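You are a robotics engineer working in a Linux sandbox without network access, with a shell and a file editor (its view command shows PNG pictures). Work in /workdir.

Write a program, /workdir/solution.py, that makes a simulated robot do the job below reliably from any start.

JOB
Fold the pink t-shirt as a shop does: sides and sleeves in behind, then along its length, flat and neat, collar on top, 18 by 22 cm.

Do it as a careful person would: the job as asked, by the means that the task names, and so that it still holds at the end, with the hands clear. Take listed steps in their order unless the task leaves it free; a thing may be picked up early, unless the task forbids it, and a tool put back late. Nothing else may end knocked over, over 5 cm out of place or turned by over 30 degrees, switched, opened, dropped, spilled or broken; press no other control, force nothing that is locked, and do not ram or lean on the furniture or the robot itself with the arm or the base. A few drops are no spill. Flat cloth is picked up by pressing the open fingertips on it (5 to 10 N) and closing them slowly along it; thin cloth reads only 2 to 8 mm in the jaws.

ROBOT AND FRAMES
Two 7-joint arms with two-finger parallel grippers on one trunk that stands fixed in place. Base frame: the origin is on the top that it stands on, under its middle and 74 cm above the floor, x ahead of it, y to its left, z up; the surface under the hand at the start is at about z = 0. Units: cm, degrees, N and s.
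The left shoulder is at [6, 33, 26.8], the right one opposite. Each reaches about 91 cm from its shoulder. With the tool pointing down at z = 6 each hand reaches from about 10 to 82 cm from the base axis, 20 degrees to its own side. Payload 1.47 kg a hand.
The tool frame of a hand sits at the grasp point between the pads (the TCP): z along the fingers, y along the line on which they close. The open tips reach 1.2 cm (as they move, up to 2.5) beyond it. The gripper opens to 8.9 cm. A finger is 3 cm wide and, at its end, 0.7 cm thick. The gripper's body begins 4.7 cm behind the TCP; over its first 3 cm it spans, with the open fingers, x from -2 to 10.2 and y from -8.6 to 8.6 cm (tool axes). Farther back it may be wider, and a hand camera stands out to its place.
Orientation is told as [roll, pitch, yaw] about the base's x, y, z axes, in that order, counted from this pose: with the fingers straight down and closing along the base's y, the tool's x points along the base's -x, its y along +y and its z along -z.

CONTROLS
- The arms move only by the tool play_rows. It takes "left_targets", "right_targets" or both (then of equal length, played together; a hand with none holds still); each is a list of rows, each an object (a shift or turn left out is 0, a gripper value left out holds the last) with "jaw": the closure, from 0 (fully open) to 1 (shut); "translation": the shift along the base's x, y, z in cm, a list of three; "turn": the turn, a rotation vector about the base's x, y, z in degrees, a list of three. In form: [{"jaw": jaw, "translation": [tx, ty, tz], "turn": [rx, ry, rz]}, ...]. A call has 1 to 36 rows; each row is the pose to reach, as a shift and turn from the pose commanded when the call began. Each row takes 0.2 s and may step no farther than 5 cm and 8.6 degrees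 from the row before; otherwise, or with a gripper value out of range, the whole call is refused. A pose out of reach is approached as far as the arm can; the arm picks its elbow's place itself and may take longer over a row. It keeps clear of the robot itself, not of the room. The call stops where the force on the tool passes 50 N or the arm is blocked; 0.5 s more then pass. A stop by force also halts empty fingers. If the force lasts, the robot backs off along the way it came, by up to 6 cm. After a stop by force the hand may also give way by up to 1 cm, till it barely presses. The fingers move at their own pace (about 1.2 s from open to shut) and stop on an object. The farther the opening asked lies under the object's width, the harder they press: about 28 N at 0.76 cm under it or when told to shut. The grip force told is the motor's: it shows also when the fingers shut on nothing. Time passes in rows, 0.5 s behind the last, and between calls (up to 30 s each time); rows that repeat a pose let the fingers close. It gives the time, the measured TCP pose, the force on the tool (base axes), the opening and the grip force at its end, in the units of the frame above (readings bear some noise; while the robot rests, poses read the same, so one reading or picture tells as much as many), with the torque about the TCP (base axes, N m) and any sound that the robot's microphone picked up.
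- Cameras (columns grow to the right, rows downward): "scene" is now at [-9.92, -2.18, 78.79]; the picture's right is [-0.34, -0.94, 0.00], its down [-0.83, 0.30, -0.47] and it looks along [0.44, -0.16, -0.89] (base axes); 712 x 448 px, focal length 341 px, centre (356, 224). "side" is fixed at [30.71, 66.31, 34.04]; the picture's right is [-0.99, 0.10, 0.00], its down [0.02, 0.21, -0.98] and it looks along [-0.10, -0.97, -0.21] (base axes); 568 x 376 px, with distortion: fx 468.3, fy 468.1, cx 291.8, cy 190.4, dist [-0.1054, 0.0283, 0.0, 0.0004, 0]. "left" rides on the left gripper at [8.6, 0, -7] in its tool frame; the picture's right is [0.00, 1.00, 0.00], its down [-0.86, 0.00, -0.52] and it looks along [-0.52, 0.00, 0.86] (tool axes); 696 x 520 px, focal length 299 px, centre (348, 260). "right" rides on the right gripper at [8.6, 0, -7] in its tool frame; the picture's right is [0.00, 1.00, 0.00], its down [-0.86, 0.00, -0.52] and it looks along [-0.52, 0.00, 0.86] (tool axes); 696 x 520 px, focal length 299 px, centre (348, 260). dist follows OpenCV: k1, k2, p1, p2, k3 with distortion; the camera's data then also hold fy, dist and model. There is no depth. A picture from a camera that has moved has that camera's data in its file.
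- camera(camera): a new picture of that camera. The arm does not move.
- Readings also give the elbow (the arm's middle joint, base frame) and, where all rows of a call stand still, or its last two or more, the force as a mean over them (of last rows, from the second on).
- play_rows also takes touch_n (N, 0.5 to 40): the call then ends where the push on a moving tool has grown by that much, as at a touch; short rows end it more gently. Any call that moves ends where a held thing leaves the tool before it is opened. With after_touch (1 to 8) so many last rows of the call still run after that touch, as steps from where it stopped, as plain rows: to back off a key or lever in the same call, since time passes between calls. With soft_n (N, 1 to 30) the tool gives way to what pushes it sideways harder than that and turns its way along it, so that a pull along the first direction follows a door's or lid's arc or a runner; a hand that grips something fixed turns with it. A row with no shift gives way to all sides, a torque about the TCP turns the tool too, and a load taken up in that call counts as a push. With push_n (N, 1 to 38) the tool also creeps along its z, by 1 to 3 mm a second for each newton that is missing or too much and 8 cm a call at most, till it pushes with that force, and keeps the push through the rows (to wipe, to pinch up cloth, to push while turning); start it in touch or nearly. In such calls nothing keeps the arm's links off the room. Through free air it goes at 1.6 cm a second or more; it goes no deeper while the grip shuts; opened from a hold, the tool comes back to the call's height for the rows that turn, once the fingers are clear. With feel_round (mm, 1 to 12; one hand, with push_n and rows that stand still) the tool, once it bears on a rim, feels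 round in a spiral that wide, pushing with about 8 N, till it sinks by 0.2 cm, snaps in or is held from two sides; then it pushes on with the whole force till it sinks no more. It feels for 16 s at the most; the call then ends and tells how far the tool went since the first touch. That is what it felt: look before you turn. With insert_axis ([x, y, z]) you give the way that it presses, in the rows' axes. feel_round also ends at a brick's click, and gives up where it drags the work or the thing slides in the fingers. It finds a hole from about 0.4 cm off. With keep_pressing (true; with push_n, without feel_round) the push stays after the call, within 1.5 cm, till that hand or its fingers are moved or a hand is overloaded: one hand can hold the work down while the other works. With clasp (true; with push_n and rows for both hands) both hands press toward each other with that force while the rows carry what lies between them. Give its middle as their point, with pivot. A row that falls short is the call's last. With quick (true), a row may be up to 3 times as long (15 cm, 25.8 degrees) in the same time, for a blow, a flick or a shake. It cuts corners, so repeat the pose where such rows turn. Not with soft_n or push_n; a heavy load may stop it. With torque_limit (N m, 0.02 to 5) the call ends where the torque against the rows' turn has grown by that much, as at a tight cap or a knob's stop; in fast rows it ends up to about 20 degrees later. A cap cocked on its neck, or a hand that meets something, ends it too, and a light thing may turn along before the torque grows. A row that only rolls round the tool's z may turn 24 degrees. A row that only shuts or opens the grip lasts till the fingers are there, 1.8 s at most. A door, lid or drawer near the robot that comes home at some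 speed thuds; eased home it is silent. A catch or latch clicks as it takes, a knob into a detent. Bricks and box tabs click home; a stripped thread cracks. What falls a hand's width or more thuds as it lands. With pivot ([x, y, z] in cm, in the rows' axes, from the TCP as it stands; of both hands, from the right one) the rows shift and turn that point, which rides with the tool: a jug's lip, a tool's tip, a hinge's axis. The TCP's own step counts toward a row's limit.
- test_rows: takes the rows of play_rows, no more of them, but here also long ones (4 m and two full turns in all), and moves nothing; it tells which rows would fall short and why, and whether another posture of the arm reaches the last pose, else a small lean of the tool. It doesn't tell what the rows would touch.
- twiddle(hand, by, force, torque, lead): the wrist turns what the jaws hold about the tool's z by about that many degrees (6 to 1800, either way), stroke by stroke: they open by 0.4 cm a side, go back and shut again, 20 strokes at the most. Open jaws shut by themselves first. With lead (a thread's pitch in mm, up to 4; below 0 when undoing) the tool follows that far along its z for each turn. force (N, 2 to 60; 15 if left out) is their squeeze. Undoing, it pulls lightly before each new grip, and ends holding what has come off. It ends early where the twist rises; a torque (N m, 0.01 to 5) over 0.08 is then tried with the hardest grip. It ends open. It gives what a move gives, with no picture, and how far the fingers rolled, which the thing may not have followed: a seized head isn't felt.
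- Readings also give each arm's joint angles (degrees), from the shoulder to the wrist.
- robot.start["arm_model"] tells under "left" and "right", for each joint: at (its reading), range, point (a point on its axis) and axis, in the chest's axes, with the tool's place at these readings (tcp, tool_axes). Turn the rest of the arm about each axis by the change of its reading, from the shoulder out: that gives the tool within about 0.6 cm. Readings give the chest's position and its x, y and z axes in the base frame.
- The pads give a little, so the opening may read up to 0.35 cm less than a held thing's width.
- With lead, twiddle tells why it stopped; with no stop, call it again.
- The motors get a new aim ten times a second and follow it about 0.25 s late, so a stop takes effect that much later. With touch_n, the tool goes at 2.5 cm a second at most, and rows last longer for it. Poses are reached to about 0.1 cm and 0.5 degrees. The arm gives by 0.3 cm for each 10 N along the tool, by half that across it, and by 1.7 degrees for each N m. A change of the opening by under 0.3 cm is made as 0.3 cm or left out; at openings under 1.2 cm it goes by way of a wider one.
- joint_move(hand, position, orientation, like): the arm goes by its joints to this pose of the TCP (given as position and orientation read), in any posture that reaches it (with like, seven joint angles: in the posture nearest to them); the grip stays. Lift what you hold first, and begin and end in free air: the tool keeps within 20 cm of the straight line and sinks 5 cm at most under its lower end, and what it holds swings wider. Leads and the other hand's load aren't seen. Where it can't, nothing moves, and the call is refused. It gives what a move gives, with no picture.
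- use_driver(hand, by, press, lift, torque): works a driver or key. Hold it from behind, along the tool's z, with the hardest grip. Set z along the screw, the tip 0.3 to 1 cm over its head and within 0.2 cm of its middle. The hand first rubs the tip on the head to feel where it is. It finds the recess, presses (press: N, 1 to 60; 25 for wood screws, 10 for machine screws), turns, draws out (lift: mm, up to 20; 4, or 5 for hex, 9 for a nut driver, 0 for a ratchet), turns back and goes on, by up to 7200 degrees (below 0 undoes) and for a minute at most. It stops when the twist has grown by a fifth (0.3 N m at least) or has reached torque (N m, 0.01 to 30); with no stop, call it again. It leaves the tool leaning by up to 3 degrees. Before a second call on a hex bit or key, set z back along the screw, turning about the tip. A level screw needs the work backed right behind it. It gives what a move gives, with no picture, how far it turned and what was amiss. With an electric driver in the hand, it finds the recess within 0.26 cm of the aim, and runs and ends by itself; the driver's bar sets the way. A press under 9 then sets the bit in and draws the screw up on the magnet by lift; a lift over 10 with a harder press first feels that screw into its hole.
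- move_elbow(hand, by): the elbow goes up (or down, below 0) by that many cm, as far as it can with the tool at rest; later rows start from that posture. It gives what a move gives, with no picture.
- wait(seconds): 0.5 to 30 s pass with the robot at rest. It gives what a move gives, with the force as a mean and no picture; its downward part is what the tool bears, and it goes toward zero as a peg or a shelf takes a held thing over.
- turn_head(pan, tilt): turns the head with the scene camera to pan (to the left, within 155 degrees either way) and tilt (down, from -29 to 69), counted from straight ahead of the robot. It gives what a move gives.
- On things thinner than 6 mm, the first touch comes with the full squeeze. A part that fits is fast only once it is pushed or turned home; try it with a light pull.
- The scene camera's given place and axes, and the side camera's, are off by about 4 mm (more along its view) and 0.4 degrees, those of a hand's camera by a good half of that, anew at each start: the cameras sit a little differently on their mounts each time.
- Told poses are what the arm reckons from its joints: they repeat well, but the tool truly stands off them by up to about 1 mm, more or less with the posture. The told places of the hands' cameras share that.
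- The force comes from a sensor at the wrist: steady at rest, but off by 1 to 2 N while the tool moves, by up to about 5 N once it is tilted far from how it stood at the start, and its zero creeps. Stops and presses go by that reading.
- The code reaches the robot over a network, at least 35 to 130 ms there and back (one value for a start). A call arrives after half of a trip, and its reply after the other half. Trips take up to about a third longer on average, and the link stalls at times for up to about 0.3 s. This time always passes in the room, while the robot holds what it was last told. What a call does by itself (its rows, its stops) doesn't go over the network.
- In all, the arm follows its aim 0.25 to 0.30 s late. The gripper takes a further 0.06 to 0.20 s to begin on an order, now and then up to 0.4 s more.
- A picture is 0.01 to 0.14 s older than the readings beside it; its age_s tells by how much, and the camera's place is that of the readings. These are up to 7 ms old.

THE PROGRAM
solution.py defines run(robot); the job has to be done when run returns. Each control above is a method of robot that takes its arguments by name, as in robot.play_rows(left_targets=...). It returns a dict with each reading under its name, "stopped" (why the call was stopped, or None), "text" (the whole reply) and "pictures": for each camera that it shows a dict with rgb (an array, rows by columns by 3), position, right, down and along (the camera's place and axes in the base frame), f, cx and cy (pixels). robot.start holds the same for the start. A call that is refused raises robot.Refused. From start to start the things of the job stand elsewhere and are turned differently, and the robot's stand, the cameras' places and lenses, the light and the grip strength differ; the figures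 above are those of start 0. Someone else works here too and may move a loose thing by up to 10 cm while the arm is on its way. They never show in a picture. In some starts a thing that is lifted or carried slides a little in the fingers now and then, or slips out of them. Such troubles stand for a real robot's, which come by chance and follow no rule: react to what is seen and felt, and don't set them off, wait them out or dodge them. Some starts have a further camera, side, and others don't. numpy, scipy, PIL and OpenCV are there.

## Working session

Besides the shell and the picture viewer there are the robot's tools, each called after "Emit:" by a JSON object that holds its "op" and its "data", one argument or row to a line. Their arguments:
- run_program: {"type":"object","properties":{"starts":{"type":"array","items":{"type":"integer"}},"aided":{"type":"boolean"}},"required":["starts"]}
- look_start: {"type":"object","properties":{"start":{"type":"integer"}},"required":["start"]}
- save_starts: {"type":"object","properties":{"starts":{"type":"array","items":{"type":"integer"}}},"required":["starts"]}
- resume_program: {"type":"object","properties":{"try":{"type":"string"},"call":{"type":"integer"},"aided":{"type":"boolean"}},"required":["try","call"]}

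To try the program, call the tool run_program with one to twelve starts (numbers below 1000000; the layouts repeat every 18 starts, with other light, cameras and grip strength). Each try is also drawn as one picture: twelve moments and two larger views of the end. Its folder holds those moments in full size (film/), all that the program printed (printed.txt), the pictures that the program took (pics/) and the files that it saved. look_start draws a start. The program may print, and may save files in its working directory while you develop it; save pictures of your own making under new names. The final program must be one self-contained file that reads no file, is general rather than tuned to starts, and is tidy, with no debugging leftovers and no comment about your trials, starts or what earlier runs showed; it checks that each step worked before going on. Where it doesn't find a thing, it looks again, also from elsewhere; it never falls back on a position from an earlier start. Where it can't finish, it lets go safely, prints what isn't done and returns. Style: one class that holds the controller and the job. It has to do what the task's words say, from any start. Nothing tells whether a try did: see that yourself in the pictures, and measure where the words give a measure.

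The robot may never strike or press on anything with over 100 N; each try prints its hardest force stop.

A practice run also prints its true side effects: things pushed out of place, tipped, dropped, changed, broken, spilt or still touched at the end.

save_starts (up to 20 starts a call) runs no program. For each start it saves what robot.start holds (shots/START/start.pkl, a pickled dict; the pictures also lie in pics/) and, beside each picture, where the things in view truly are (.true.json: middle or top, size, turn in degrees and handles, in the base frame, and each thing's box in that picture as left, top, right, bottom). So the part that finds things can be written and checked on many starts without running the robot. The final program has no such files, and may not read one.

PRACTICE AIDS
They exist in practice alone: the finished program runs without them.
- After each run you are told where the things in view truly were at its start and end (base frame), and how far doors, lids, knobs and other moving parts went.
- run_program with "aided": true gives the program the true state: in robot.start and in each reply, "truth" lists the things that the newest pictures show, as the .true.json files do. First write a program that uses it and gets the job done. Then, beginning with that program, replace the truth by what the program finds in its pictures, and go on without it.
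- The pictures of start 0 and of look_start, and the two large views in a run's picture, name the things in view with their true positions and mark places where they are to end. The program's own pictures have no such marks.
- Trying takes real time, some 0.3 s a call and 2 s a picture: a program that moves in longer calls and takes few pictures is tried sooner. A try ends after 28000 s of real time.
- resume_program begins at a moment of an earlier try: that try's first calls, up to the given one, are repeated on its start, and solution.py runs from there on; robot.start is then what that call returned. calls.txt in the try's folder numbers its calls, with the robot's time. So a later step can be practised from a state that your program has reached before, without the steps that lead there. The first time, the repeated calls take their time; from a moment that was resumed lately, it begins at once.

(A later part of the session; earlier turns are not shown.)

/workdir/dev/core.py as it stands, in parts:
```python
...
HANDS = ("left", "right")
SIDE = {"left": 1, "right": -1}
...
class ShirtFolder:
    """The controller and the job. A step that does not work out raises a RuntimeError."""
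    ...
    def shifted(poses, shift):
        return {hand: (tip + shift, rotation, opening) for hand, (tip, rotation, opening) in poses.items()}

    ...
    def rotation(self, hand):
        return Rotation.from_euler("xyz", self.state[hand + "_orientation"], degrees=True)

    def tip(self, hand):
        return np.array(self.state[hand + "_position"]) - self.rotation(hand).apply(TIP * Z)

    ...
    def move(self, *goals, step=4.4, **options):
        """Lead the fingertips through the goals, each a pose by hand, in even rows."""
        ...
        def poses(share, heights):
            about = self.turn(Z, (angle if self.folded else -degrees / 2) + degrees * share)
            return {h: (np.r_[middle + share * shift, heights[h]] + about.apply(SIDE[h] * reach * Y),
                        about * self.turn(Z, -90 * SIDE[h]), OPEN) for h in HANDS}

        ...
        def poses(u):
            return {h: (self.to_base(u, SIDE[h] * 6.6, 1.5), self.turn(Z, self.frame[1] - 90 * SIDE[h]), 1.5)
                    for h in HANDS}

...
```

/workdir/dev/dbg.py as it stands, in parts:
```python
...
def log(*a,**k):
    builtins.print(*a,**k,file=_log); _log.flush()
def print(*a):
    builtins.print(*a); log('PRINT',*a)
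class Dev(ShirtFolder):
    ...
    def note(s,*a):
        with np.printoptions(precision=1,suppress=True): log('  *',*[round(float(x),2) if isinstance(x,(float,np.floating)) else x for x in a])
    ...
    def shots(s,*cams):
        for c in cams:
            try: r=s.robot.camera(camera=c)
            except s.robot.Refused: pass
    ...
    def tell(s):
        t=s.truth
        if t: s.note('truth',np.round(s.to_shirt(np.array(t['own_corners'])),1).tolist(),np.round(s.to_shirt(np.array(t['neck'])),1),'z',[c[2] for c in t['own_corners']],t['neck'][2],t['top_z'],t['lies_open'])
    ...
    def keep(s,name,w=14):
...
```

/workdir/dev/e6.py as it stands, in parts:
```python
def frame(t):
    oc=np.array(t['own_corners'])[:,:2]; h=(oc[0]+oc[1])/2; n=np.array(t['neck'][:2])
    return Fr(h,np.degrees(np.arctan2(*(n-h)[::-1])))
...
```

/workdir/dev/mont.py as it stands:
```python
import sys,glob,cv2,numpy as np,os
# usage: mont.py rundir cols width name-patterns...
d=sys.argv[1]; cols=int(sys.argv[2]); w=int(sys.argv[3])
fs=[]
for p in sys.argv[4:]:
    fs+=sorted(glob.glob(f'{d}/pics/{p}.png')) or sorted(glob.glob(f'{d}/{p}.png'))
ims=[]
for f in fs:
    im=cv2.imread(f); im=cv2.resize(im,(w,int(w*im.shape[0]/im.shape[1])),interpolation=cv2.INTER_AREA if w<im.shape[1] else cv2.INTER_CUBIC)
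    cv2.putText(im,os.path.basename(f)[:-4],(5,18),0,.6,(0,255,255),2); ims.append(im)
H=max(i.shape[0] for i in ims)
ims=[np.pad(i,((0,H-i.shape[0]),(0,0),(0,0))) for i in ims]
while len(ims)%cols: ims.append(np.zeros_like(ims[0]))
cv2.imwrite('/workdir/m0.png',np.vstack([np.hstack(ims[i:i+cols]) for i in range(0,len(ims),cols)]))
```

```bash
cd /workdir; cat -n dev/core.py | sed -n 420,720p
```

```text
   420	        self.move(self.shifted(poses, height * Z))
   421	
   422	    def approach(self, poses, thickness):
   423	        """Hover just over the shirt and see that it still lies as it did."""
   424	        self.hover(poses, thickness + 2.5)
   425	        if self.moved(thickness):
   426	            raise RuntimeError("the shirt has been moved")
   427	
   428	    def press(self, poses, force, rows=4):
   429	        self.move(self.shifted(poses, 0.3 * Z), step=2.0)
   430	        self.send({hand: [{}] * rows for hand in poses}, push_n=force)
   431	
   432	    def slide(self, shift, degrees):
   433	        """Press on the shirt with both hands, and shift it and turn it about its middle."""
   434	        middle, angle = self.to_base(self.length / 2, 0)[:2], self.frame[1]
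   435	        reach = STRIP / 2 - 2 if self.folded else self.half_width - 4.5
   436	
   437	        def poses(share, heights):
   438	            about = self.turn(Z, (angle if self.folded else -degrees / 2) + degrees * share)
   439	            return {h: (np.r_[middle + share * shift, heights[h]] + about.apply(SIDE[h] * reach * Y),
   440	                        about * self.turn(Z, -90 * SIDE[h]), OPEN) for h in HANDS}
   441	
   442	        start = poses(0, dict.fromkeys(HANDS, -0.7 if self.folded else -1.0))
   443	        self.approach(start, 2.0 if self.folded else 0.6)
   444	        self.press(start, 4)
   445	        heights = {hand: self.tip(hand)[2] for hand in HANDS}
   446	        self.move(*[poses(share, heights) for share in (0.25, 0.5, 0.75, 1)], step=1.6, push_n=4)
   447	        self.frame = (middle + shift, angle + degrees)
   448	        self.shift_frame(-self.length / 2, 0)
   449	
   450	    def pinch(self, grips, thickness, force):
   451	        """Pinch up cloth. A grip is the inner pad's place, the way to the outer pad, the rotation and the opening.
   452	
   453	        The hand follows the outer finger's travel by half, so the inner finger stays put and the shirt with it.
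   454	        """
   455	        poses = {h: (place + outward * opening / 2, rotation, opening)
   456	                 for h, (place, outward, rotation, opening) in grips.items()}
   457	        self.approach(poses, thickness)
   458	        self.press(poses, force)
   459	        rows = {}
   460	        for hand, (_, outward, _, opening) in grips.items():
   461	            gaps = np.r_[np.linspace(opening, 1.25, 4)[1:], 0, 0]
   462	            shifts = np.outer(np.maximum(gaps, 0.4) - opening, outward) / 2
   463	            rows[hand] = [{"jaw": float(1 - gap / OPEN), "translation": shift.tolist()}
   464	                          for gap, shift in zip(gaps, shifts)]
   465	        self.send(rows, push_n=force)
   466	
   467	    def follow(self, arc, start, end):
   468	        """Lead the hands along part of an arc, an empty one above it; gives how far they came before a slip."""
   469	        shares = np.linspace(start, end, int(np.ceil(abs(end - start) * 16)) + 1)
   470	        held = {hand: self.holds(hand) for hand in HANDS}
   471	        goals = [{h: (tip + (0 if held[h] else 4) * Z, rotation, None) for h, (tip, rotation, _) in arc(share).items()}
   472	                 for share in shares]
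   473	        try:
   474	            self.move(*(goals[1:] or goals))
   475	        except RuntimeError:
   476	            if all(self.holds(hand) == held[hand] for hand in HANDS):
   477	                raise
   478	        return shares[np.argmin([sum(np.linalg.norm(goal[h][0] - self.tip(h)) for h in HANDS) for goal in goals])]
   479	
   480	    def carry(self, arc, start, end):
   481	        """Carry the cloth along part of an arc. After a slip, the other hand goes on if past the top, else back."""
   482	        share = self.follow(arc, start, end)
   483	        holding = [hand for hand in HANDS if self.holds(hand)]
   484	        if len(holding) == len(HANDS):
   485	            return
   486	        if holding and share > 0.5:
   487	            self.follow(arc, share, end)
   488	            return
   489	        for hand in holding:
   490	            self.follow(arc, share, 0.04)
   491	            outward = np.clip(arc(0)[hand][0] - arc(1)[hand][0], -4.5, 4.5) * Y
   492	            poses = self.shifted({hand: arc(0.04)[hand]}, outward / 3)
   493	            self.move(poses)
   494	            self.lay_down(poses, {hand: 5.0}, {hand: outward})
   495	        raise RuntimeError("the cloth is not in the fingers")
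   496	
   497	    def lay_down(self, poses, openings, strokes):
   498	        """Open the fingers and stroke the pinched edge out flat."""
   499	        self.move({h: (tip, rotation, openings[h]) for h, (tip, rotation, _) in poses.items()})
   500	        self.move({h: (tip + strokes[h], rotation, None) for h, (tip, rotation, _) in poses.items()}, step=1.5)
   501	
   502	    # The job
   503	
   504	    def find(self):
   505	        """Find the open shirt and measure it."""
   506	        for spare in reversed(range(TRIES)):
   507	            try:
   508	                for hand in HANDS:
   509	                    self.get_ready(hand)
   510	                self.locate()
   511	                self.calibrate()
   512	                self.measure()
   513	                return
   514	            except self.mishaps as trouble:
   515	                if not spare:
   516	                    raise
   517	                print(f"Looking again: {trouble}.")
   518	
   519	    def square_up(self):
   520	        """Slide the shirt in front of the robot, with room for the hands at the wall."""
   521	        hem = min(HEM_PLACE[0], self.table_edge - WALL_ROOM - self.length)
   522	        goal = np.array([hem + self.length / 2, HEM_PLACE[1]])
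   523	        slack = 2.0 if self.folded else 1.0
   524	        for _ in range(2 * TRIES):
   525	            shift = goal - self.to_base(self.length / 2, 0)[:2]
   526	            if shift[0] > -1.0 and np.linalg.norm(shift) < 1.2 * slack and abs(self.frame[1]) < 2.5 * slack:
   527	                return
   528	            shape = self.to_shirt(self.seen)
   529	            self.slide(shift, np.clip(-self.frame[1], -45, 45))
   530	            self.aim = goal + [1, 0]
   531	            if not self.track(shape):
   532	                raise RuntimeError("the shirt has wrinkled")
   533	        raise RuntimeError("the shirt does not follow the hands")
   534	
   535	    def fold_line(self, side):
   536	        """Where to fold a side, as v(u): the second fold makes up for the first one's error."""
   537	        if not self.folded:
   538	            return np.poly1d([side * STRIP / 2])
   539	        ends = np.array([0.0, self.length])
   540	        errors = self.border_line(1, -side, 2, self.length - 5)(ends) + side * STRIP / 2
   541	        return np.poly1d(np.polyfit(ends, side * STRIP / 2 + np.clip(errors, -1.5, 1.5), 1))
   542	
   543	    def fold_side(self, near):
   544	        """Fold one side in over the back: the near hand takes the cuff, the far one the side seam at the hem.
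   545	
   546	        Both stop short of the mirrored place, since the bend and the pinch use up cloth.
   547	        """
   548	        side, far = SIDE[near], OTHER[near]
   549	        self.align(*([side] if self.folded else [1, -1]))
   550	        line = self.fold_line(side)
   551	        corner, along_cuff = self.cuff(side)
   552	        edges = {far: np.array([3.5, self.border_line(1, side, 2, 8)(3.5)]), near: corner + 3.5 * along_cuff}
   553	        outward = {far: np.array([0.0, side]), near: side * np.array([along_cuff[1], -along_cuff[0]])}
   554	        openings, insets = {far: 3.0, near: 2.4}, {far: 0.9, near: 0.6}
   555	        spots = {h: edges[h] - (openings[h] + insets[h]) * outward[h] for h in HANDS}
   556	        slants = {h: side * np.degrees(np.arcsin(-outward[h][0])) for h in HANDS}
   557	        short = {far: np.array([0.0, 1.25 * side]), near: np.array([1.1, 2.95 * side])}
   558	        heights = {far: 1.8, near: 2.35 if self.folded else 2.0}
   559	
   560	        def arc(share):
   561	            poses = {}
   562	            for hand, spot in spots.items():
   563	                radius = abs(spot[1] - line(spot[0]))
   564	                way = 2 * side * radius * np.array([line[1], -1]) + short[hand]
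   565	                u, v = spot + way * (1 - np.cos(np.pi * share)) / 2
   566	                z = 0.25 + 0.69 * radius * np.sin(np.pi * share) + (heights[hand] - 0.25) * share
   567	                yaw = self.frame[1] + 180 + slants[hand] * (1 - 2 * share)
   568	                poses[hand] = (self.to_base(u, v, z), self.turn(Z, yaw), None)
   569	            return poses
   570	
   571	        grips = {h: (tip, self.heading(*outward[h]), rotation, openings[h]) for h, (tip, rotation, _) in arc(0).items()}
   572	        self.pinch(grips, 1.6 if self.folded else 0.6, 9)
   573	        self.carry(arc, 0, 0.16)
   574	        self.carry(arc, 0.16, 1)
   575	        strokes = {h: 6 * self.heading(*outward[h] * [1, -1]) - 0.25 * Z for h in HANDS}
   576	        self.lay_down(arc(1), {far: 5.0, near: 3.2}, strokes)
   577	
   578	        u, v = self.to_shirt(self.seen).T
   579	        if not self.track(np.c_[u, side * np.minimum(side * v, side * line(u))]):
   580	            raise RuntimeError(f"the {near} side is not folded in")
   581	        self.folded.append(side)
   582	
   583	    def fold_length(self):
   584	        """Take the shirt by both shoulders and roll the collar end over onto the hem.
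   585	
   586	        The way is low, so that the sleeves cannot fall out, but not so low that it drags the lower half.
   587	        The wrists trail behind the fingertips, which keeps the back of the neck from drooping and rolling under.
   588	        """
   589	        self.align(1, -1)
   590	        points = self.to_shirt(self.seen)
   591	        askew, top, corners = self.shoulders()
   592	        slant, opening, height = 35.0, 3.4, 2.5
   593	        outward, spots, ends = {}, {}, {}
   594	        for hand, side in SIDE.items():
   595	            outward[hand] = self.spin([1, 0], askew + side * slant)
   596	            along = self.spin(outward[hand], side * 90)
   597	            middle = corners[hand] @ along - 0.8
   598	            edge = (points @ outward[hand])[np.abs(points @ along - middle) < 1.5].max()
   599	            spots[hand] = middle * along + (edge + 0.4 - opening) * outward[hand]
   600	            ends[hand] = self.spin(spots[hand] - top, -askew) * [-1, 1] + [-OVERHANG, 0.4 * side]
   601	        splay = np.clip(4 * (12 - np.linalg.norm(spots["left"] - spots["right"])), 0, 8)  # keeps the wrists apart
   602	
   603	        def facing(hand, share):
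   604	            return self.turn(Z, self.frame[1] + askew * (1 - share) + SIDE[hand] * (slant * (1 - 2 * share) - 90))
   605	
   606	        def arc(share):
   607	            poses = {}
   608	            for hand, spot in spots.items():
   609	                way = ends[hand] - spot
   610	                u, v = spot + way * (1 - np.cos(np.pi * share)) / 2
   611	                u -= np.interp(share, [0.7, 0.945, 1], [0, 0.4, 0])
   612	                z = 0.4 + 0.21 * abs(way[0]) * abs(np.sin(np.pi * share)) ** 0.6 + (height - 0.4) * share
   613	                trail = self.lean(self.heading(1, 0), np.interp(share, [0.3, 0.6, 0.945, 1], [0, 18, 18, 8]))
   614	                rotation = trail * self.lean(self.heading(0, SIDE[hand]), 6 + splay) * facing(hand, share)
   615	                poses[hand] = (self.to_base(u, v, z), rotation, None)
   616	            return poses
   617	
   618	        grips = {}
   619	        for hand, side in SIDE.items():
   620	            way = self.heading(*outward[hand])
   621	            rotation = self.lean(self.heading(0, side), splay) * self.lean(way, 5) * facing(hand, 0)
   622	            grips[hand] = (self.to_base(*spots[hand], 0.4), way, rotation, opening)
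   623	        self.pinch(grips, 2.0, 8)
   624	        self.carry(arc, 0, 0.1)
   625	        self.carry(arc, 0.1, 0.78)
   626	        self.follow_hem()
   627	        self.carry(arc, 0.78, 1)
   628	        reach = np.clip(self.frame[0][0] - 9.5, 3, 6.5)  # short of the robot's mast
   629	        strokes = {h: self.heading(*self.spin([-reach, 0], -25 * SIDE[h])) - 0.2 * Z for h in HANDS}
   630	        self.lay_down(arc(1), dict.fromkeys(HANDS, 5.0), strokes)
   631	        self.measure_packet(4.0)
   632	
   633	    def pat(self):
   634	        """Press the shoulders, the sides and the fold flat."""
   635	        def poses(u):
   636	            return {h: (self.to_base(u, SIDE[h] * 6.6, 1.5), self.turn(Z, self.frame[1] - 90 * SIDE[h]), 1.5)
   637	                    for h in HANDS}
   638	
   639	        self.hover(poses(LENGTH / 2), 4)
   640	        for u in (2.8, LENGTH / 2, LENGTH - 3):
   641	            above = self.shifted(poses(u), 4 * Z)
   642	            self.move(above)
   643	            self.press(poses(u), 8, rows=5)
   644	            self.move(above)
   645	
   646	    def inspect(self):
   647	        """Measure the finished packet, and leave the hands clear of it."""
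   648	        report = self.measure_packet(2.0)
   649	        self.rest("left")
   650	        print(f"The packet measures {report}.")
   651	
   652	    def attempt(self, fold, *arguments):
   653	        """Do a fold; after a mishap, let go, see how the shirt lies and try again."""
   654	        shape = self.to_shirt(self.seen)
   655	        for spare in reversed(range(TRIES)):
   656	            try:
   657	                self.square_up()
   658	                fold(*arguments)
   659	                return
   660	            except self.mishaps as trouble:
   661	                if not spare:
   662	                    raise
   663	                self.let_go()
   664	                self.locate()
   665	                if not self.track(shape):
   666	                    raise
   667	                print(f"Trying again: {trouble}.")
   668	
   669	    def run(self):
   670	        steps = [
   671	            ("finding the shirt", self.find),
   672	            ("the left side's fold", lambda: self.attempt(self.fold_side, "left")),
   673	            ("the right side's fold", lambda: self.attempt(self.fold_side, "right")),
   674	            ("the fold along the length", lambda: self.attempt(self.fold_length)),
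   675	            ("patting it flat", self.pat),
   676	            ("a neat packet of the right size", self.inspect),
   677	        ]
   678	        for index, (_, step) in enumerate(steps):
   679	            try:
   680	                step()
   681	            except self.mishaps as trouble:
   682	                print(f"Stopped: {trouble}. Not done: {', '.join(name for name, _ in steps[index:])}.")
   683	                with suppress(*self.mishaps):
   684	                    self.let_go()
   685	                return
   686	        print("The shirt is folded.")
   687	
   688	
   689	def run(robot):
   690	    ShirtFolder(robot).run()
```

View /workdir/runs/040_start6033/film.png

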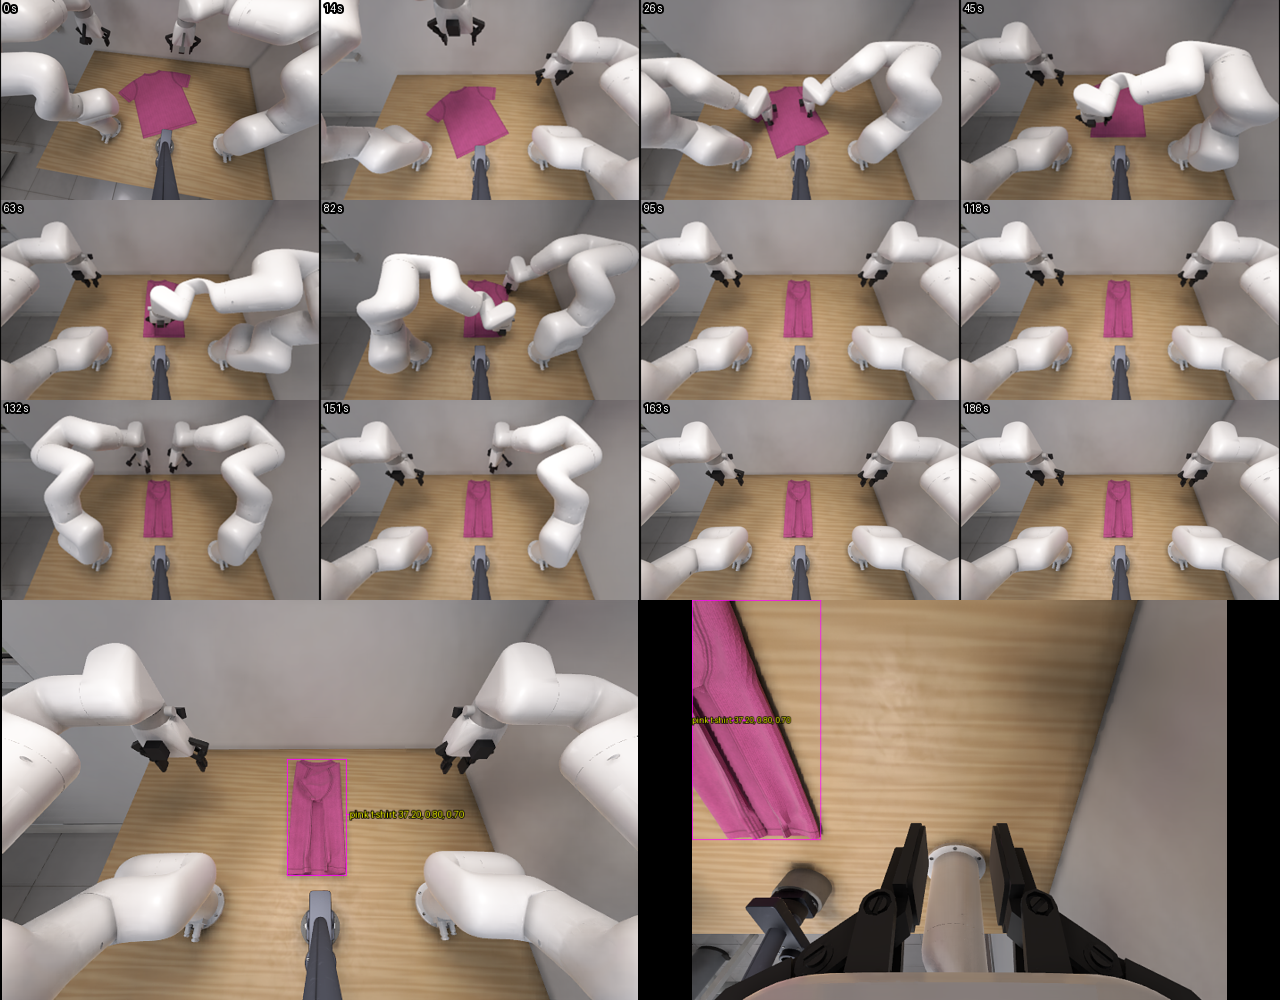

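```bash
cd /workdir; cat dev/build.sh; cat dev/dbg.py; cat dev/e15.py; cat dev/lay.py; ls runs/040_start6033/pics runs/040_start6033/film; head -55 runs/040_start6033/calls.txt | tail -30
```

```text
#!/bin/bash
cd /workdir; cat dev/core.py dev/lay.py dev/dbg.py dev/$1.py > solution.py; python3 -c "import ast;ast.parse(open('solution.py').read())"; date


import time,builtins,inspect as _insp
_log=open('log.txt','a')
def log(*a,**k):
    builtins.print(*a,**k,file=_log); _log.flush()
def print(*a):
    builtins.print(*a); log('PRINT',*a)
class Dev(ShirtFolder):
    def __init__(s,robot):
        super().__init__(robot); s.t0=time.time(); s.truth=(robot.start.get('truth') or [None])[0]; s.n=0
    def note(s,*a):
        with np.printoptions(precision=1,suppress=True): log('  *',*[round(float(x),2) if isinstance(x,(float,np.floating)) else x for x in a])
    def line(s,tag,hands):
        st=s.state
        log(f"[{tag}] t={st['clock']} {st['stopped'] or ''}",end='')
        for h in hands:
            with np.printoptions(suppress=True): log(' |',h[0],np.round(s.tip(h),1),'Fz',st[h+'_ft_force'][2],'gap',st[h+'_finger_gap'],'e',round(st[h+'_elbow'][1]),'j',np.round(st[h+'_joint angles']).astype(int).tolist(),end='')
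        log()
        extra=[l for l in st['text'].split('\n') if 'out of reach' in l or l.startswith(('sound','note'))]
        if extra: log('    >>',extra)
    def send(s,rows,**o):
        super().send(rows,**o)
        s.line([f.function for f in _insp.stack()[1:6] if f.function not in ('move','send','<module>')][0],rows)
    def travel(s,hand,*a):
        try: super().travel(hand,*a)
        finally: s.line('travel',[hand])
    def shots(s,*cams):
        for c in cams:
            try: r=s.robot.camera(camera=c)
            except s.robot.Refused: pass
    def picture(s,camera):
        r=s.robot.camera(camera=camera)
        if r.get('truth'): s.truth=r['truth'][0]
        p=dict(r['pictures'][camera])
        for key in ("position", "right", "down", "along"): p[key]=np.asarray(p[key],float)
        s.last=p
        return p
    def tell(s):
        t=s.truth
        if t: s.note('truth',np.round(s.to_shirt(np.array(t['own_corners'])),1).tolist(),np.round(s.to_shirt(np.array(t['neck'])),1),'z',[c[2] for c in t['own_corners']],t['neck'][2],t['top_z'],t['lies_open'])
    def profile(s,hi=42):
        p=s.to_shirt(s.seen)
        for sd in (1,-1):
            u,v=s.border(p,1,sd,1,hi); s.note('side',sd,np.interp(np.arange(1,hi+1,4),u,v))
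    def layout(s):
        return int(np.argmin(np.linalg.norm(np.array(LAY)-s.truth['neck'][:2],axis=1)))
    def keep(s,name,w=14):
        p=s.last; c=s.to_base(0,0); um=48 if name<'x' else 26; sc=12
        u=np.arange(um,-4,-1/sc); v=np.arange(w,-w,-1/sc); V,U=np.meshgrid(v,u)
        G=c[:2]+U[...,None]*s.heading(1,0)[:2]+V[...,None]*s.heading(0,1)[:2]+s.bias
        q=dict(p); q['position']=p['position']-[0,0,1.0 if name<'x' else 1.5]
        im=np.nan_to_num(s.sample(q,p['rgb'].astype('f4'),G)).clip(0,255).astype('u1')[:,:,::-1].copy()
        for vv in (-9,9):
            for y in range(0,im.shape[0],12): cv2.line(im,((w-vv)*sc,y),((w-vv)*sc,y+2),(255,255,0))
        for uu in (0,22):
            for x in range(0,im.shape[1],12): cv2.line(im,(x,(um-uu)*sc),(x+2,(um-uu)*sc),(255,255,0))
        cv2.imwrite(f'top_{name}.png',im)
    def measure(s):
        super().measure(); s.note('open',s.frame[0],s.frame[1],s.half_width,s.length,'bias',s.bias,'edge',s.table_edge); s.tell()
    def track(s,shape):
        r=super().track(shape); p=s.to_shirt(s.seen); s.n+=1
        s.note('track',r,max(np.abs(s.depths(a, b[::10])).max() for a, b in ((p, shape), (shape, p))),s.frame[0],s.frame[1]); s.keep(f't{s.n}',28); return r
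    def fold_side(s,near,*a):
        name='b' if s.folded else 'a'
        try: super().fold_side(near,*a)
        finally: s.keep(name)
        fr=s.frame; s.align(*([1,-1] if name=='b' else [-SIDE[near]])); s.tell(); s.profile(); p=s.to_shirt(s.seen); s.note('frame',fr[0]-s.frame[0],fr[1]-s.frame[1]); s.frame=fr
        if name=='b': s.note('tops',*[p[np.argmax(p@[1,k])] for k in (1.5,.2,-.2,-1.5)])
    def inspect(s):
        try: super().inspect()
        finally: s.keep('z'); s.tell(); s.shots('side')
class Dev2(Dev):
    def measure_packet(s,tol):
        f=s.frame; r=super().measure_packet(tol); s.note('packet',r,'shift',s.frame[0]-f[0]); s.tell(); s.keep('y' if tol>3 else 'z'); return r
def run(robot):
    s=Dev2(robot); log('  * nominal'); s.run()
LAY=[[59.5, -10.7], [68.1, -3.5], [52.4, 4.6], [49.1, 15.6], [60.6, -9.9], [66.5, -7.4], [68.3, 3.7], [62.7, 7.9], [65.9, -22.4], [64.2, 3.0], [62.4, 2.3], [57.1, 1.6], [60.1, -1.8], [51.0, -8.6], [68.5, 2.7], [63.8, -0.6], [59.3, -1.3], [68.0, -7.5]]
runs/040_start6033/film:
00_0s.png
01_14s.png
02_26s.png
03_45s.png
04_63s.png
05_82s.png
06_95s.png
07_118s.png
08_132s.png
09_151s.png
10_163s.png
11_186s.png

runs/040_start6033/pics:
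000_left.json
000_left.png
000_right.json
000_right.png
000_scene.json
000_scene.png
000_side.json
000_side.png
005_scene.json
005_scene.png
008_left.json
008_left.png
012_left.json
012_left.png
018_left.json
018_left.png
019_right.json
019_right.png
031_left.json
031_left.png
037_left.json
037_left.png
038_right.json
038_right.png
055_left.json
055_left.png
061_left.json
061_left.png
062_right.json
062_right.png
078_left.json
078_left.png
089_scene.json
089_scene.png
092_left.json
092_left.png
103_scene.json
103_scene.png
106_left.json
106_left.png
116_scene.json
116_scene.png
119_left.json
119_left.png
26 42.9 s joint_move
27 45.3 s joint_move
28 46.9 s joint_move
29 48.6 s play_rows
30 48.7 s camera
31 48.8 s camera
32 49.8 s play_rows
33 51.1 s play_rows
34 52.7 s play_rows
35 53.9 s play_rows
36 57.4 s play_rows
37 58.7 s play_rows
38 60.1 s play_rows
39 61.3 s play_rows
40 63.2 s joint_move
41 65.5 s joint_move
42 68.1 s joint_move
43 70.2 s play_rows
44 70.3 s camera
45 72.3 s joint_move
46 74.8 s joint_move
47 76.4 s joint_move
48 77.9 s play_rows
49 78.0 s camera
50 78.1 s camera
51 79.1 s play_rows
52 80.5 s play_rows
53 82.0 s play_rows
54 83.2 s play_rows
55 86.6 s play_rows
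```

```bash
cd /workdir; cp dev/core.py dev/core_040.py; cat > dev/e17.py <<'EOF'
class Dev2(Dev):
    def line(s,tag,hands):
        st=s.state
        log(f"[{tag}] t={st['clock']} {st['stopped'] or ''}",end='')
        for h in hands:
            with np.printoptions(suppress=True): log(' |',h[0],np.round(s.tip(h),1),'o',np.round(st[h+'_orientation']).astype(int).tolist(),'F',st[h+'_ft_force'],'T',st[h+'_ft_torque'],'gap',st[h+'_finger_gap'],'e',np.round(st[h+'_elbow']).astype(int).tolist(),'j',np.round(st[h+'_joint angles']).astype(int).tolist(),end='')
        log()
        if st['stopped']: s.shots('side','scene','left','right'); log(st['text'])
    def hover(s,poses,height):
        s.note('hover',*[poses[h][0] for h in poses],'edge',s.table_edge,'frame',s.frame[0],s.frame[1],'len',s.length)
        super().hover(poses,height)
    def measure_packet(s,tol):
        f=s.frame; r=super().measure_packet(tol); s.note('packet',r,'shift',s.frame[0]-f[0]); s.tell(); s.keep('y' if tol>3 else 'z'); return r
TRIES=2
def run(robot):
    s=Dev2(robot); log('  * nominal'); s.run()
EOF
bash dev/build.sh e17
```

```text
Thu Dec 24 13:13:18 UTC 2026
```

Emit:
{"op": "run_program", "data": {
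  "starts": [6033]
}}

```text
start 6033: the program ran to its end; ended at 178 s after 109 calls; force stops 0; side effects: none; picture: runs/041_start6033/film.png
truly, at the start (base frame, cm): pink t-shirt middle [30.7, 7.2, 0.2], its own corners (two of the hem, then the upper outer ends) [[16.6, -17.6, 0.2], [2.7, 12.6, 0.2], [30.5, 34.9, 0.3], [51.6, -11.0, 0.2]], the middle of its top edge [49.1, 15.6, 0.2], 100% lying open
truly, at the end (base frame, cm): pink t-shirt middle [24.8, 0.9, 1.2], its own corners (two of the hem, then the upper outer ends) [[14.6, -3.1, 1.2], [15.6, 2.8, 1.4], [22.3, -5.8, 1.4], [26.0, 2.8, 1.4]], the middle of its top edge [13.9, 0.8, 0.4], 25% lying open
The packet measures 18.3 by 21.8 cm and fills 93% of that rectangle.
The shirt is folded.
```

```bash
cd /workdir; grep -n -E "^\s+\*|PRINT" runs/041_start6033/log.txt | cut -c1-260; echo; grep -n -A12 "hover" runs/041_start6033/log.txt | sed -n 40,60p | cut -c1-420
```

```text
1:  * nominal
8:  * open [ 9.1 -2.7] 24.76 16.74 45.47 bias [0.2 0.3] edge 64.89
9:  * hover [27.1 18.7 -1. ] [32.4 -5.2 -1. ] edge 64.89 frame [ 9.1 -2.7] 24.76 len 45.47
22:  * track True 0.58 [13.9  0.8] 0.48
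23:  * hover [45.5 23.5  0.2] [17.7 15.2  0.2] edge 64.89 frame [14.3  0.9] 0.06 len 45.47
40:  * track True 0.42 [14.   1.3] -0.13
41:  * side 1 [8.3 8.4 8.4 8.4 8.5 8.5 8.7 8.6 8.6 8.5 8.3]
42:  * side -1 [-16.8 -16.8 -16.7 -16.7 -16.7 -16.8 -17.7 -22.9 -25.5 -22.2 -14.6]
43:  * frame [ 0.1 -0.3] 0.26
44:  * hover [ 17.4 -12.8   0.2] [ 46.1 -21.3   0.2] edge 64.89 frame [14.   1.6] -0.39 len 45.47
61:  * track True 0.67 [13.8  1.1] 0.21
62:  * side 1 [9.  9.1 9.  8.8 8.8 8.7 8.7 8.5 8.3 8.1 7.7]
63:  * side -1 [-9.1 -9.1 -8.9 -8.9 -8.8 -8.7 -8.9 -8.7 -8.8 -8.7 -8.6]
64:  * frame [-0.1  0.5] -1.03
65:  * tops [43.7  7.3] [45.2  4.9] [44.9 -6.1] [43.2 -8.4]
66:  * hover [56.9  7.5  0.4] [56.7 -5.4  0.4] edge 64.89 frame [13.9  0.7] 1.25 len 45.47
84:  * packet 18.1 by 21.9 cm and fills 93% of that rectangle shift [-1.6  0.1]
85:  * hover [23.2  7.6  1.5] [23.5 -5.6  1.5] edge 64.89 frame [12.3  0.7] 1.25 len 45.47
107:  * packet 18.3 by 21.8 cm and fills 93% of that rectangle shift [ 0.4 -0.2]
109:PRINT The packet measures 18.3 by 21.8 cm and fills 93% of that rectangle.
110:PRINT The shirt is folded.

51-[pinch] t=83.4  | l [ 17.4 -11.9   0.2] o [0, 0, 180] F [0.5, -1.3, 7.8] T [0.04, -0.05, 0.01] gap 0.39 e [10, 19, 53] j [73, 19, 2, 131, -2, 30, 77] | r [ 46.8 -20.5   0.3] o [0, 0, 149] F [-1.3, -2.0, 9.6] T [-0.04, 0.03, -0.01] gap 0.44 e [18, -30, 54] j [13, 14, 4, 138, -2, 28, 50]
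52-[follow] t=84.5  | l [ 17.3 -10.6   1.4] o [0, 0, 180] F [-0.1, 0.0, 0.1] T [0.0, -0.03, 0.0] gap 0.39 e [10, 20, 54] j [72, 16, 3, 132, -1, 32, 76] | r [ 46.5 -18.8   4.4] o [0, 0, 159] F [-0.1, -0.1, -0.3] T [0.03, 0.0, -0.01] gap 0.39 e [15, -30, 55] j [13, 8, 6, 137, -1, 36, 41]
53-[follow] t=87.9  | l [17.4 -4.7  1.8] o [0, 0, 180] F [0.2, 0.6, 0.5] T [0.06, 0.0, 0.02] gap 0.39 e [9, 25, 55] j [71, 7, 2, 145, -1, 28, 74] | r [47.8  2.6  2.4] o [0, 0, -150] F [-0.3, -0.1, 0.4] T [0.01, -0.02, -0.01] gap 0.37 e [23, -24, 50] j [25, 30, 17, 110, -12, 42, 19]
54-[lay_down] t=89.3  | l [17.3 -4.8  1.8] o [0, 0, 180] F [0.0, -0.1, 0.3] T [0.03, -0.02, 0.01] gap 4.97 e [9, 25, 55] j [70, 7, 3, 145, 0, 29, 73] | r [47.8  2.6  2.3] o [0, 0, -150] F [-0.1, -0.1, 0.0] T [0.02, 0.01, 0.0] gap 3.15 e [23, -24, 50] j [25, 30, 17, 109, -12, 43, 19]
55-[lay_down] t=90.8  | l [17.4  1.3  1.6] o [0, 0, 180] F [-0.1, -0.1, 0.3] T [0.02, -0.02, 0.0] gap 4.97 e [7, 29, 56] j [68, -2, 2, 156, 0, 25, 70] | r [44.7  7.8  2.2] o [0, 0, -150] F [0.2, 0.0, 0.2] T [0.01, 0.01, -0.01] gap 3.15 e [22, -21, 49] j [31, 33, 18, 105, -13, 44, 25]
56-[withdraw] t=92.0  | l [17.9  2.4 11. ] o [0, 0, 180] F [-0.1, -0.1, 0.0] T [0.02, -0.01, 0.0] gap 4.97 e [4, 37, 56] j [67, -20, 2, 153, 1, 46, 68] | r [44.7  6.6 11. ] o [0, 0, -150] F [-0.1, 0.0, -0.1] T [0.0, -0.01, 0.0] gap 3.15 e [19, -24, 52] j [28, 23, 20, 105, -9, 54, 22]
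57-[travel] t=94.2  | r [ 34. -34.  25.] o [0, 0, -180] F [-0.1, -0.2, 0.0] T [0.03, -0.03, 0.0] gap 3.15 e [-9, -32, 53] j [-2, -40, 0, 143, 0, 76, -2]
58-[travel] t=96.4  | l [34.  34.  25.1] o [0, 0, 180] F [-0.1, -0.2, 0.1] T [0.05, -0.01, 0.01] gap 4.97 e [-9, 32, 53] j [-2, -40, 0, 143, 0, 76, -2]
59-[travel] t=99.0  | l [32.2  1.  48.4] o [0, 17, 180] F [1.1, -0.9, 0.0] T [0.14, 0.15, 0.04] gap 4.97 e [3, 33, 56] j [33, -14, 22, 88, -8, 96, 52]
60-[overhead] t=101.1  | l [32.1  1.  48.4] o [0, 17, -180] F [1.2, -1.0, -0.2] T [0.14, 0.17, 0.04] gap 8.88 e [3, 33, 56] j [33, -15, 22, 88, -8, 95, 52]
--
66:  * hover [56.9  7.5  0.4] [56.7 -5.4  0.4] edge 64.89 frame [13.9  0.7] 1.25 len 45.47
67-[travel] t=103.1  | l [33.9 34.1 24.9] o [0, 0, -180] F [-0.1, 0.0, 0.3] T [0.0, -0.02, 0.01] gap 8.88 e [-9, 33, 53] j [-2, -40, 0, 144, 0, 76, -2]
68-[travel] t=106.6  | r [56.8 -8.4 12.4] o [8, -3, 55] F [0.0, -0.1, -0.2] T [0.03, 0.01, 0.0] gap 3.15 e [21, -26, 52] j [28, 24, -6, 100, 12, 59, 140]
69-[travel] t=110.1  | l [56.9 10.5 12.4] o [-8, -4, -55] F [-0.6, -0.2, 0.1] T [0.04, -0.09, 0.01] gap 8.88 e [20, 26, 52] j [27, 22, -8, 102, 13, 59, 138]
70:[hover] t=111.7  | l [56.9  7.5  4.9] o [-7, -4, -55] F [-0.6, 0.0, 0.1] T [0.01, -0.08, 0.02] gap 3.36 e [23, 24, 50] j [29, 30, -6, 102, 15, 49, 139] | r [56.7 -5.3  4.9] o [8, -4, 54] F [0.1, 0.0, -0.1] T [0.02, 0.01, 0.0] gap 3.47 e [23, -24, 49] j [30, 32, -5, 100, 15, 50, 141]
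71-[press] t=113.0  | l [56.9  7.5  0.7] o [-7, -4, -55] F [-0.3, -0.1, 0.2] T [0.03, -0.04, 0.01] gap 3.36 e [25, 23, 48] j [29, 35, -5, 103, 16, 44, 137] | r [56.7 -5.4  0.7] o [8, -3, 55] F [-0.1, -0.2, -0.1] T [0.04, 0.0, -0.01] gap 3.47 e [25, -23, 47] j [30, 36, -4, 101, 15, 45, 140]
72-[press] t=114.4  | l [57.   7.5  0.3] o [-7, -4, -55] F [-1.3, 2.3, 7.7] T [0.24, -0.05, 0.05] gap 3.45 e [25, 23, 48] j [28, 35, -5, 103, 16, 44, 137] | r [56.9 -5.4  0.3] o [7, -3, 55] F [-1.0, -2.5, 7.2] T [-0.19, 0.01, -0.07] gap 3.52 e [25, -23, 47] j [30, 37, -5, 100, 15, 45, 140]
73-[pinch] t=115.9  | l [55.9  6.5  0.4] o [-7, -4, -55] F [-0.2, 0.6, 7.7] T [0.05, 0.03, -0.01] gap 0.32 e [24, 23, 48] j [30, 34, -5, 105, 16, 43, 138] | r [55.7 -4.4  0.4] o [7, -4, 55] F [0.7, -0.9, 5.9] T [-0.01, 0.07, 0.02] gap 0.32 e [24, -22, 48] j [31, 35, -4, 103, 16, 43, 141]
74-[follow] t=116.9  | l [54.2  6.5  4.2] o [-5, -9, -61] F [-0.1, -0.6, -0.2] T [0.04, -0.01, 0.03] gap 0.32 e [21, 25, 51] j [29, 25, -3, 114, 17, 38, 131] | r [54.2 -4.5  4.1] o [5, -9, 62] F [0.1, 0.3, -0.3] T [0.02, 0.01, -0.02] gap 0.28 e [22, -24, 51] j [30, 26, -2, 112, 16, 39, 133]
75-[follow] t=120.0  | l [20.6  6.5  8.3] o [-14, -16, -105] F [-1.1, -0.4, 0.1] T [-0.06, -0.17, 0.09] gap 0.32 e [2, 35, 56] j [39, -18, 9, 157, 31, 49, 97] | r [20.9 -5.1  8.2] o [14, -15, 107] F [0.0, 0.6, -0.4] T [0.05, 0.03, -0.03] gap 0.28 e [4, -33, 56] j [38, -14, 11, 154, 31, 49, 98]
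```

```bash
cd /workdir; cat > solution.py <<'EOF'
def run(robot):
    print(robot.start["text"])
    for c in ("side", "scene", "left", "right"):
        try:
            robot.camera(camera=c)
        except robot.Refused as e:
            print(e)
EOF
```

```text
(no output)
```

Emit:
{"op": "resume_program", "data": {
  "try": "runs/040_start6033",
  "call": 67
}}

```text
start 6033: the program ran to its end; ended at 111 s after 4 calls; force stops 1, the hardest at 50 N; side effects: none; picture: runs/042_start6033/film.png
truly, at the start (base frame, cm): pink t-shirt middle [30.7, 7.2, 0.2], its own corners (two of the hem, then the upper outer ends) [[16.6, -17.6, 0.2], [2.7, 12.6, 0.2], [30.5, 34.9, 0.3], [51.6, -11.0, 0.2]], the middle of its top edge [49.1, 15.6, 0.2], 100% lying open
truly, at the end (base frame, cm): pink t-shirt middle [37.2, 0.8, 0.7], its own corners (two of the hem, then the upper outer ends) [[15.0, -2.2, 2.1], [14.7, 3.2, 1.7], [47.6, -6.0, 1.4], [48.2, 7.0, 1.5]], the middle of its top edge [57.5, 0.9, 0.2], 51% lying open
clock: 110.3
left_position: [57.32, 9.82, 14.55]
left_orientation: [-4.4, -2.0, -54.7]
left_ft_force: [-0.6, -0.1, -0.3]
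left_ft_torque: [0.0, -0.07, 0.0]
left_finger_gap: 8.88
left_grasp_force: 0.0
left_joint angles: [29.0, 23.0, -7.3, 100.8, 9.1, 57.4, 142.5]
left_elbow: [20.5, 25.69, 51.79]
right_position: [56.32, -9.16, 13.57]
right_orientation: [6.3, -0.9, 54.6]
right_ft_force: [-1.9, 1.2, -5.1]
right_ft_torque: [-0.06, -0.09, -0.02]
right_finger_gap: 3.47
right_grasp_force: 0.0
right_joint angles: [36.3, 24.3, -15.1, 100.8, 14.1, 59.0, 140.1]
right_elbow: [20.29, -24.2, 51.41]
left joints allow a turn about the tool's z of: [360.0, -40.0]
right joints allow a turn about the tool's z of: [40.0, -360.0]
chest position: [0.02, 0.0, 26.81]
chest axes: [[1.0, 0.0001, -0.0003], [-0.0001, 1.0, 0.0], [0.0003, 0.0, 1.0]]
head pan, tilt: [-0.1, 57.9]
stops so far: 1, the hardest at 50 N
stopped in row 2 (left hand): the force on the tool passed its limit at 50 N (the readings are from after the stop); the commanded pose is now the measured one
```

```bash
cd /workdir; ls runs/042_start6033/pics; python3 dev/mont.py runs/042_start6033 2 700 '*.png' 2>&1 | tail -2
```

```text
086_side.json
086_side.png
087_scene.json
087_scene.png
088_left.json
088_left.png
089_right.json
089_right.png
    H=max(i.shape[0] for i in ims)
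ValueError: max() iterable argument is empty
```

```bash
cd /workdir; cat dev/mont.py; python3 - <<'EOF'
import cv2,numpy as np
ims=[cv2.imread(f'runs/042_start6033/pics/{n}.png') for n in ('086_side','087_scene','088_left','089_right')]
ims=[cv2.resize(i,(800,int(800*i.shape[0]/i.shape[1]))) for i in ims]
H=max(i.shape[0] for i in ims)
ims=[np.vstack([i,np.zeros((H-i.shape[0],800,3),'u1')]) for i in ims]
cv2.imwrite('m0.png',np.vstack([np.hstack(ims[:2]),np.hstack(ims[2:])]))
EOF
```

```text
import sys,glob,cv2,numpy as np,os
# usage: mont.py rundir cols width name-patterns...
d=sys.argv[1]; cols=int(sys.argv[2]); w=int(sys.argv[3])
fs=[]
for p in sys.argv[4:]:
    fs+=sorted(glob.glob(f'{d}/pics/{p}.png')) or sorted(glob.glob(f'{d}/{p}.png'))
ims=[]
for f in fs:
    im=cv2.imread(f); im=cv2.resize(im,(w,int(w*im.shape[0]/im.shape[1])),interpolation=cv2.INTER_AREA if w<im.shape[1] else cv2.INTER_CUBIC)
    cv2.putText(im,os.path.basename(f)[:-4],(5,18),0,.6,(0,255,255),2); ims.append(im)
H=max(i.shape[0] for i in ims)
ims=[np.pad(i,((0,H-i.shape[0]),(0,0),(0,0))) for i in ims]
while len(ims)%cols: ims.append(np.zeros_like(ims[0]))
cv2.imwrite('/workdir/m0.png',np.vstack([np.hstack(ims[i:i+cols]) for i in range(0,len(ims),cols)]))
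```

View /workdir/m0.png

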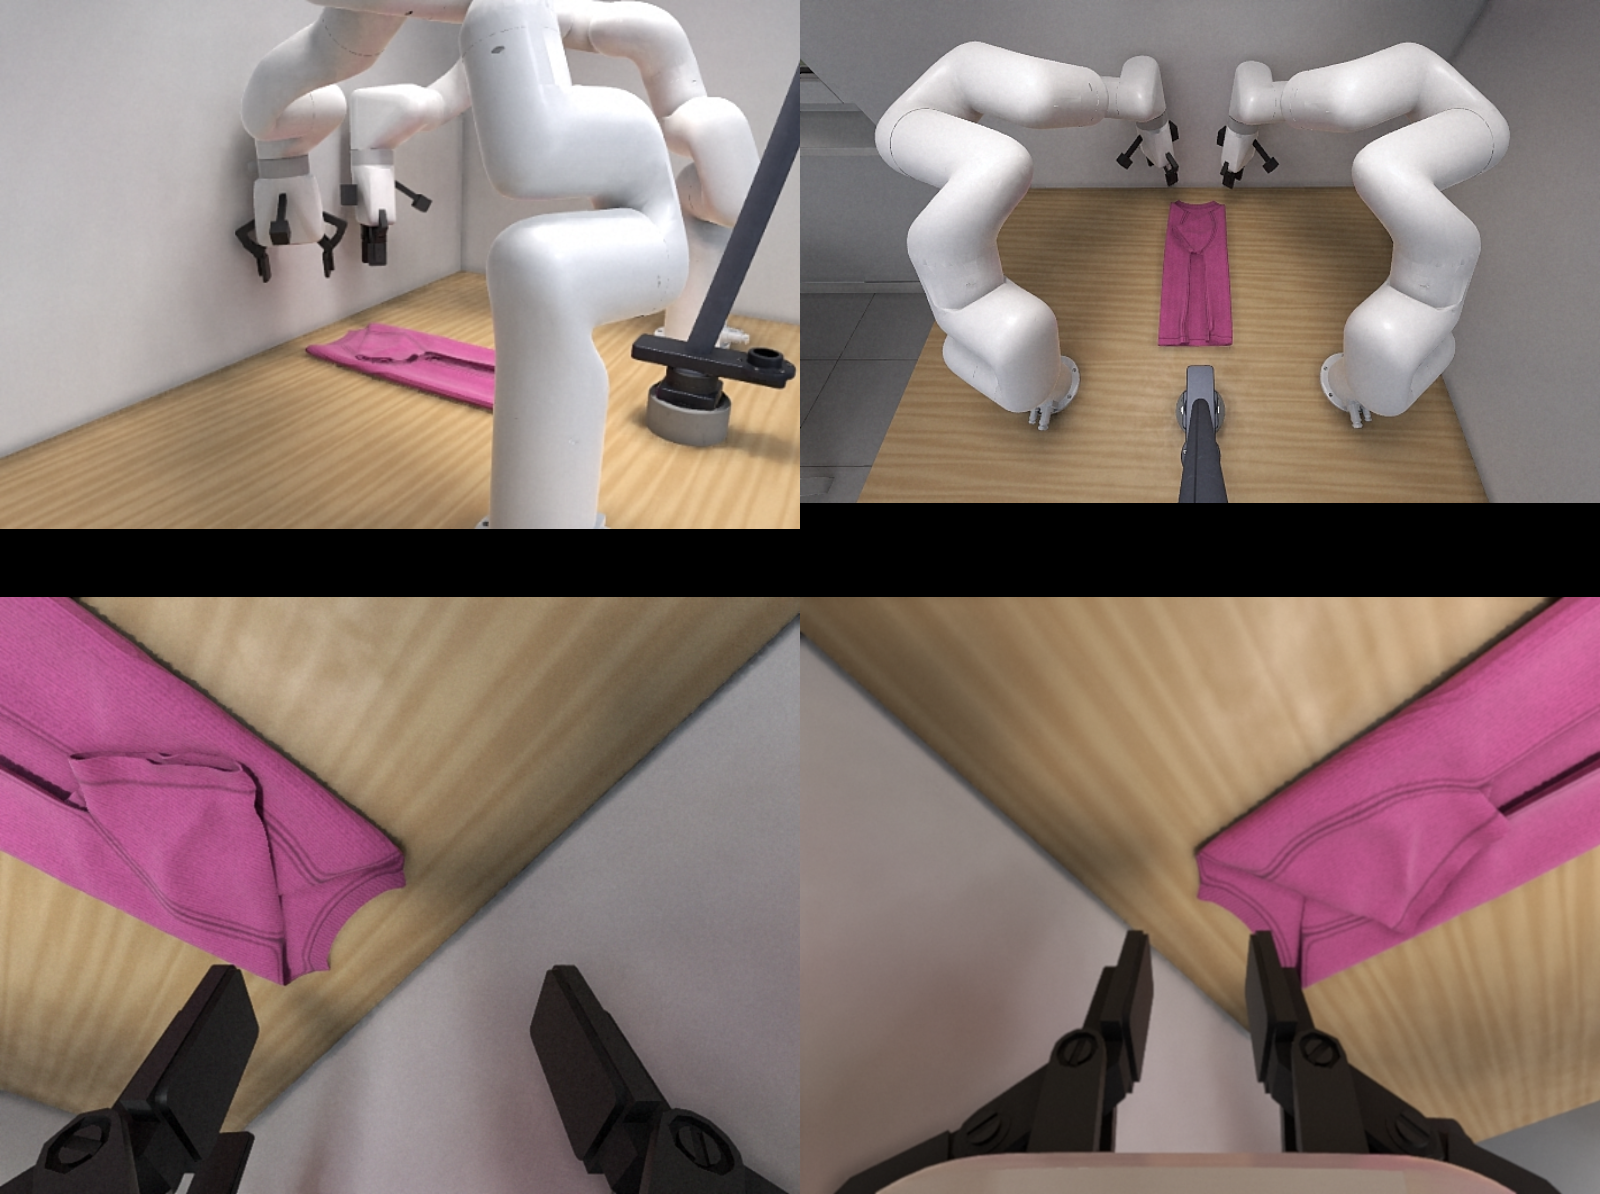

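```bash
cd /workdir; cat dev/core.py > solution.py; cat >> solution.py <<'EOF'

def run(robot):
    s = ShirtFolder(robot)
    def show(tag):
        st = s.state
        print(tag, st["stopped"])
        for h in HANDS:
            print("  ", h, np.round(s.tip(h), 2), st[h + "_orientation"], "F", st[h + "_ft_force"], "T", st[h + "_ft_torque"], st[h + "_finger_gap"])
    show("start")
    poses = {h: (s.tip(h), s.rotation(h), 3.4) for h in HANDS}
    s.move(poses); show("closed")
    poses = {h: (p[0] + [0, -3 * SIDE[h], -7.5], p[1], p[2]) for h, p in poses.items()}
    s.move(poses, touch_n=6); show("down")
    robot.camera(camera="side")
    for k in range(8):
        poses = s.shifted(poses, 0.5 * X)
        try:
            s.move(poses, touch_n=4)
        except RuntimeError as e:
            print(e)
        show(f"forward {k}")
        if s.state["stopped"]: break
    robot.camera(camera="side"); robot.camera(camera="scene")
EOF
```

```text
(no output)
```

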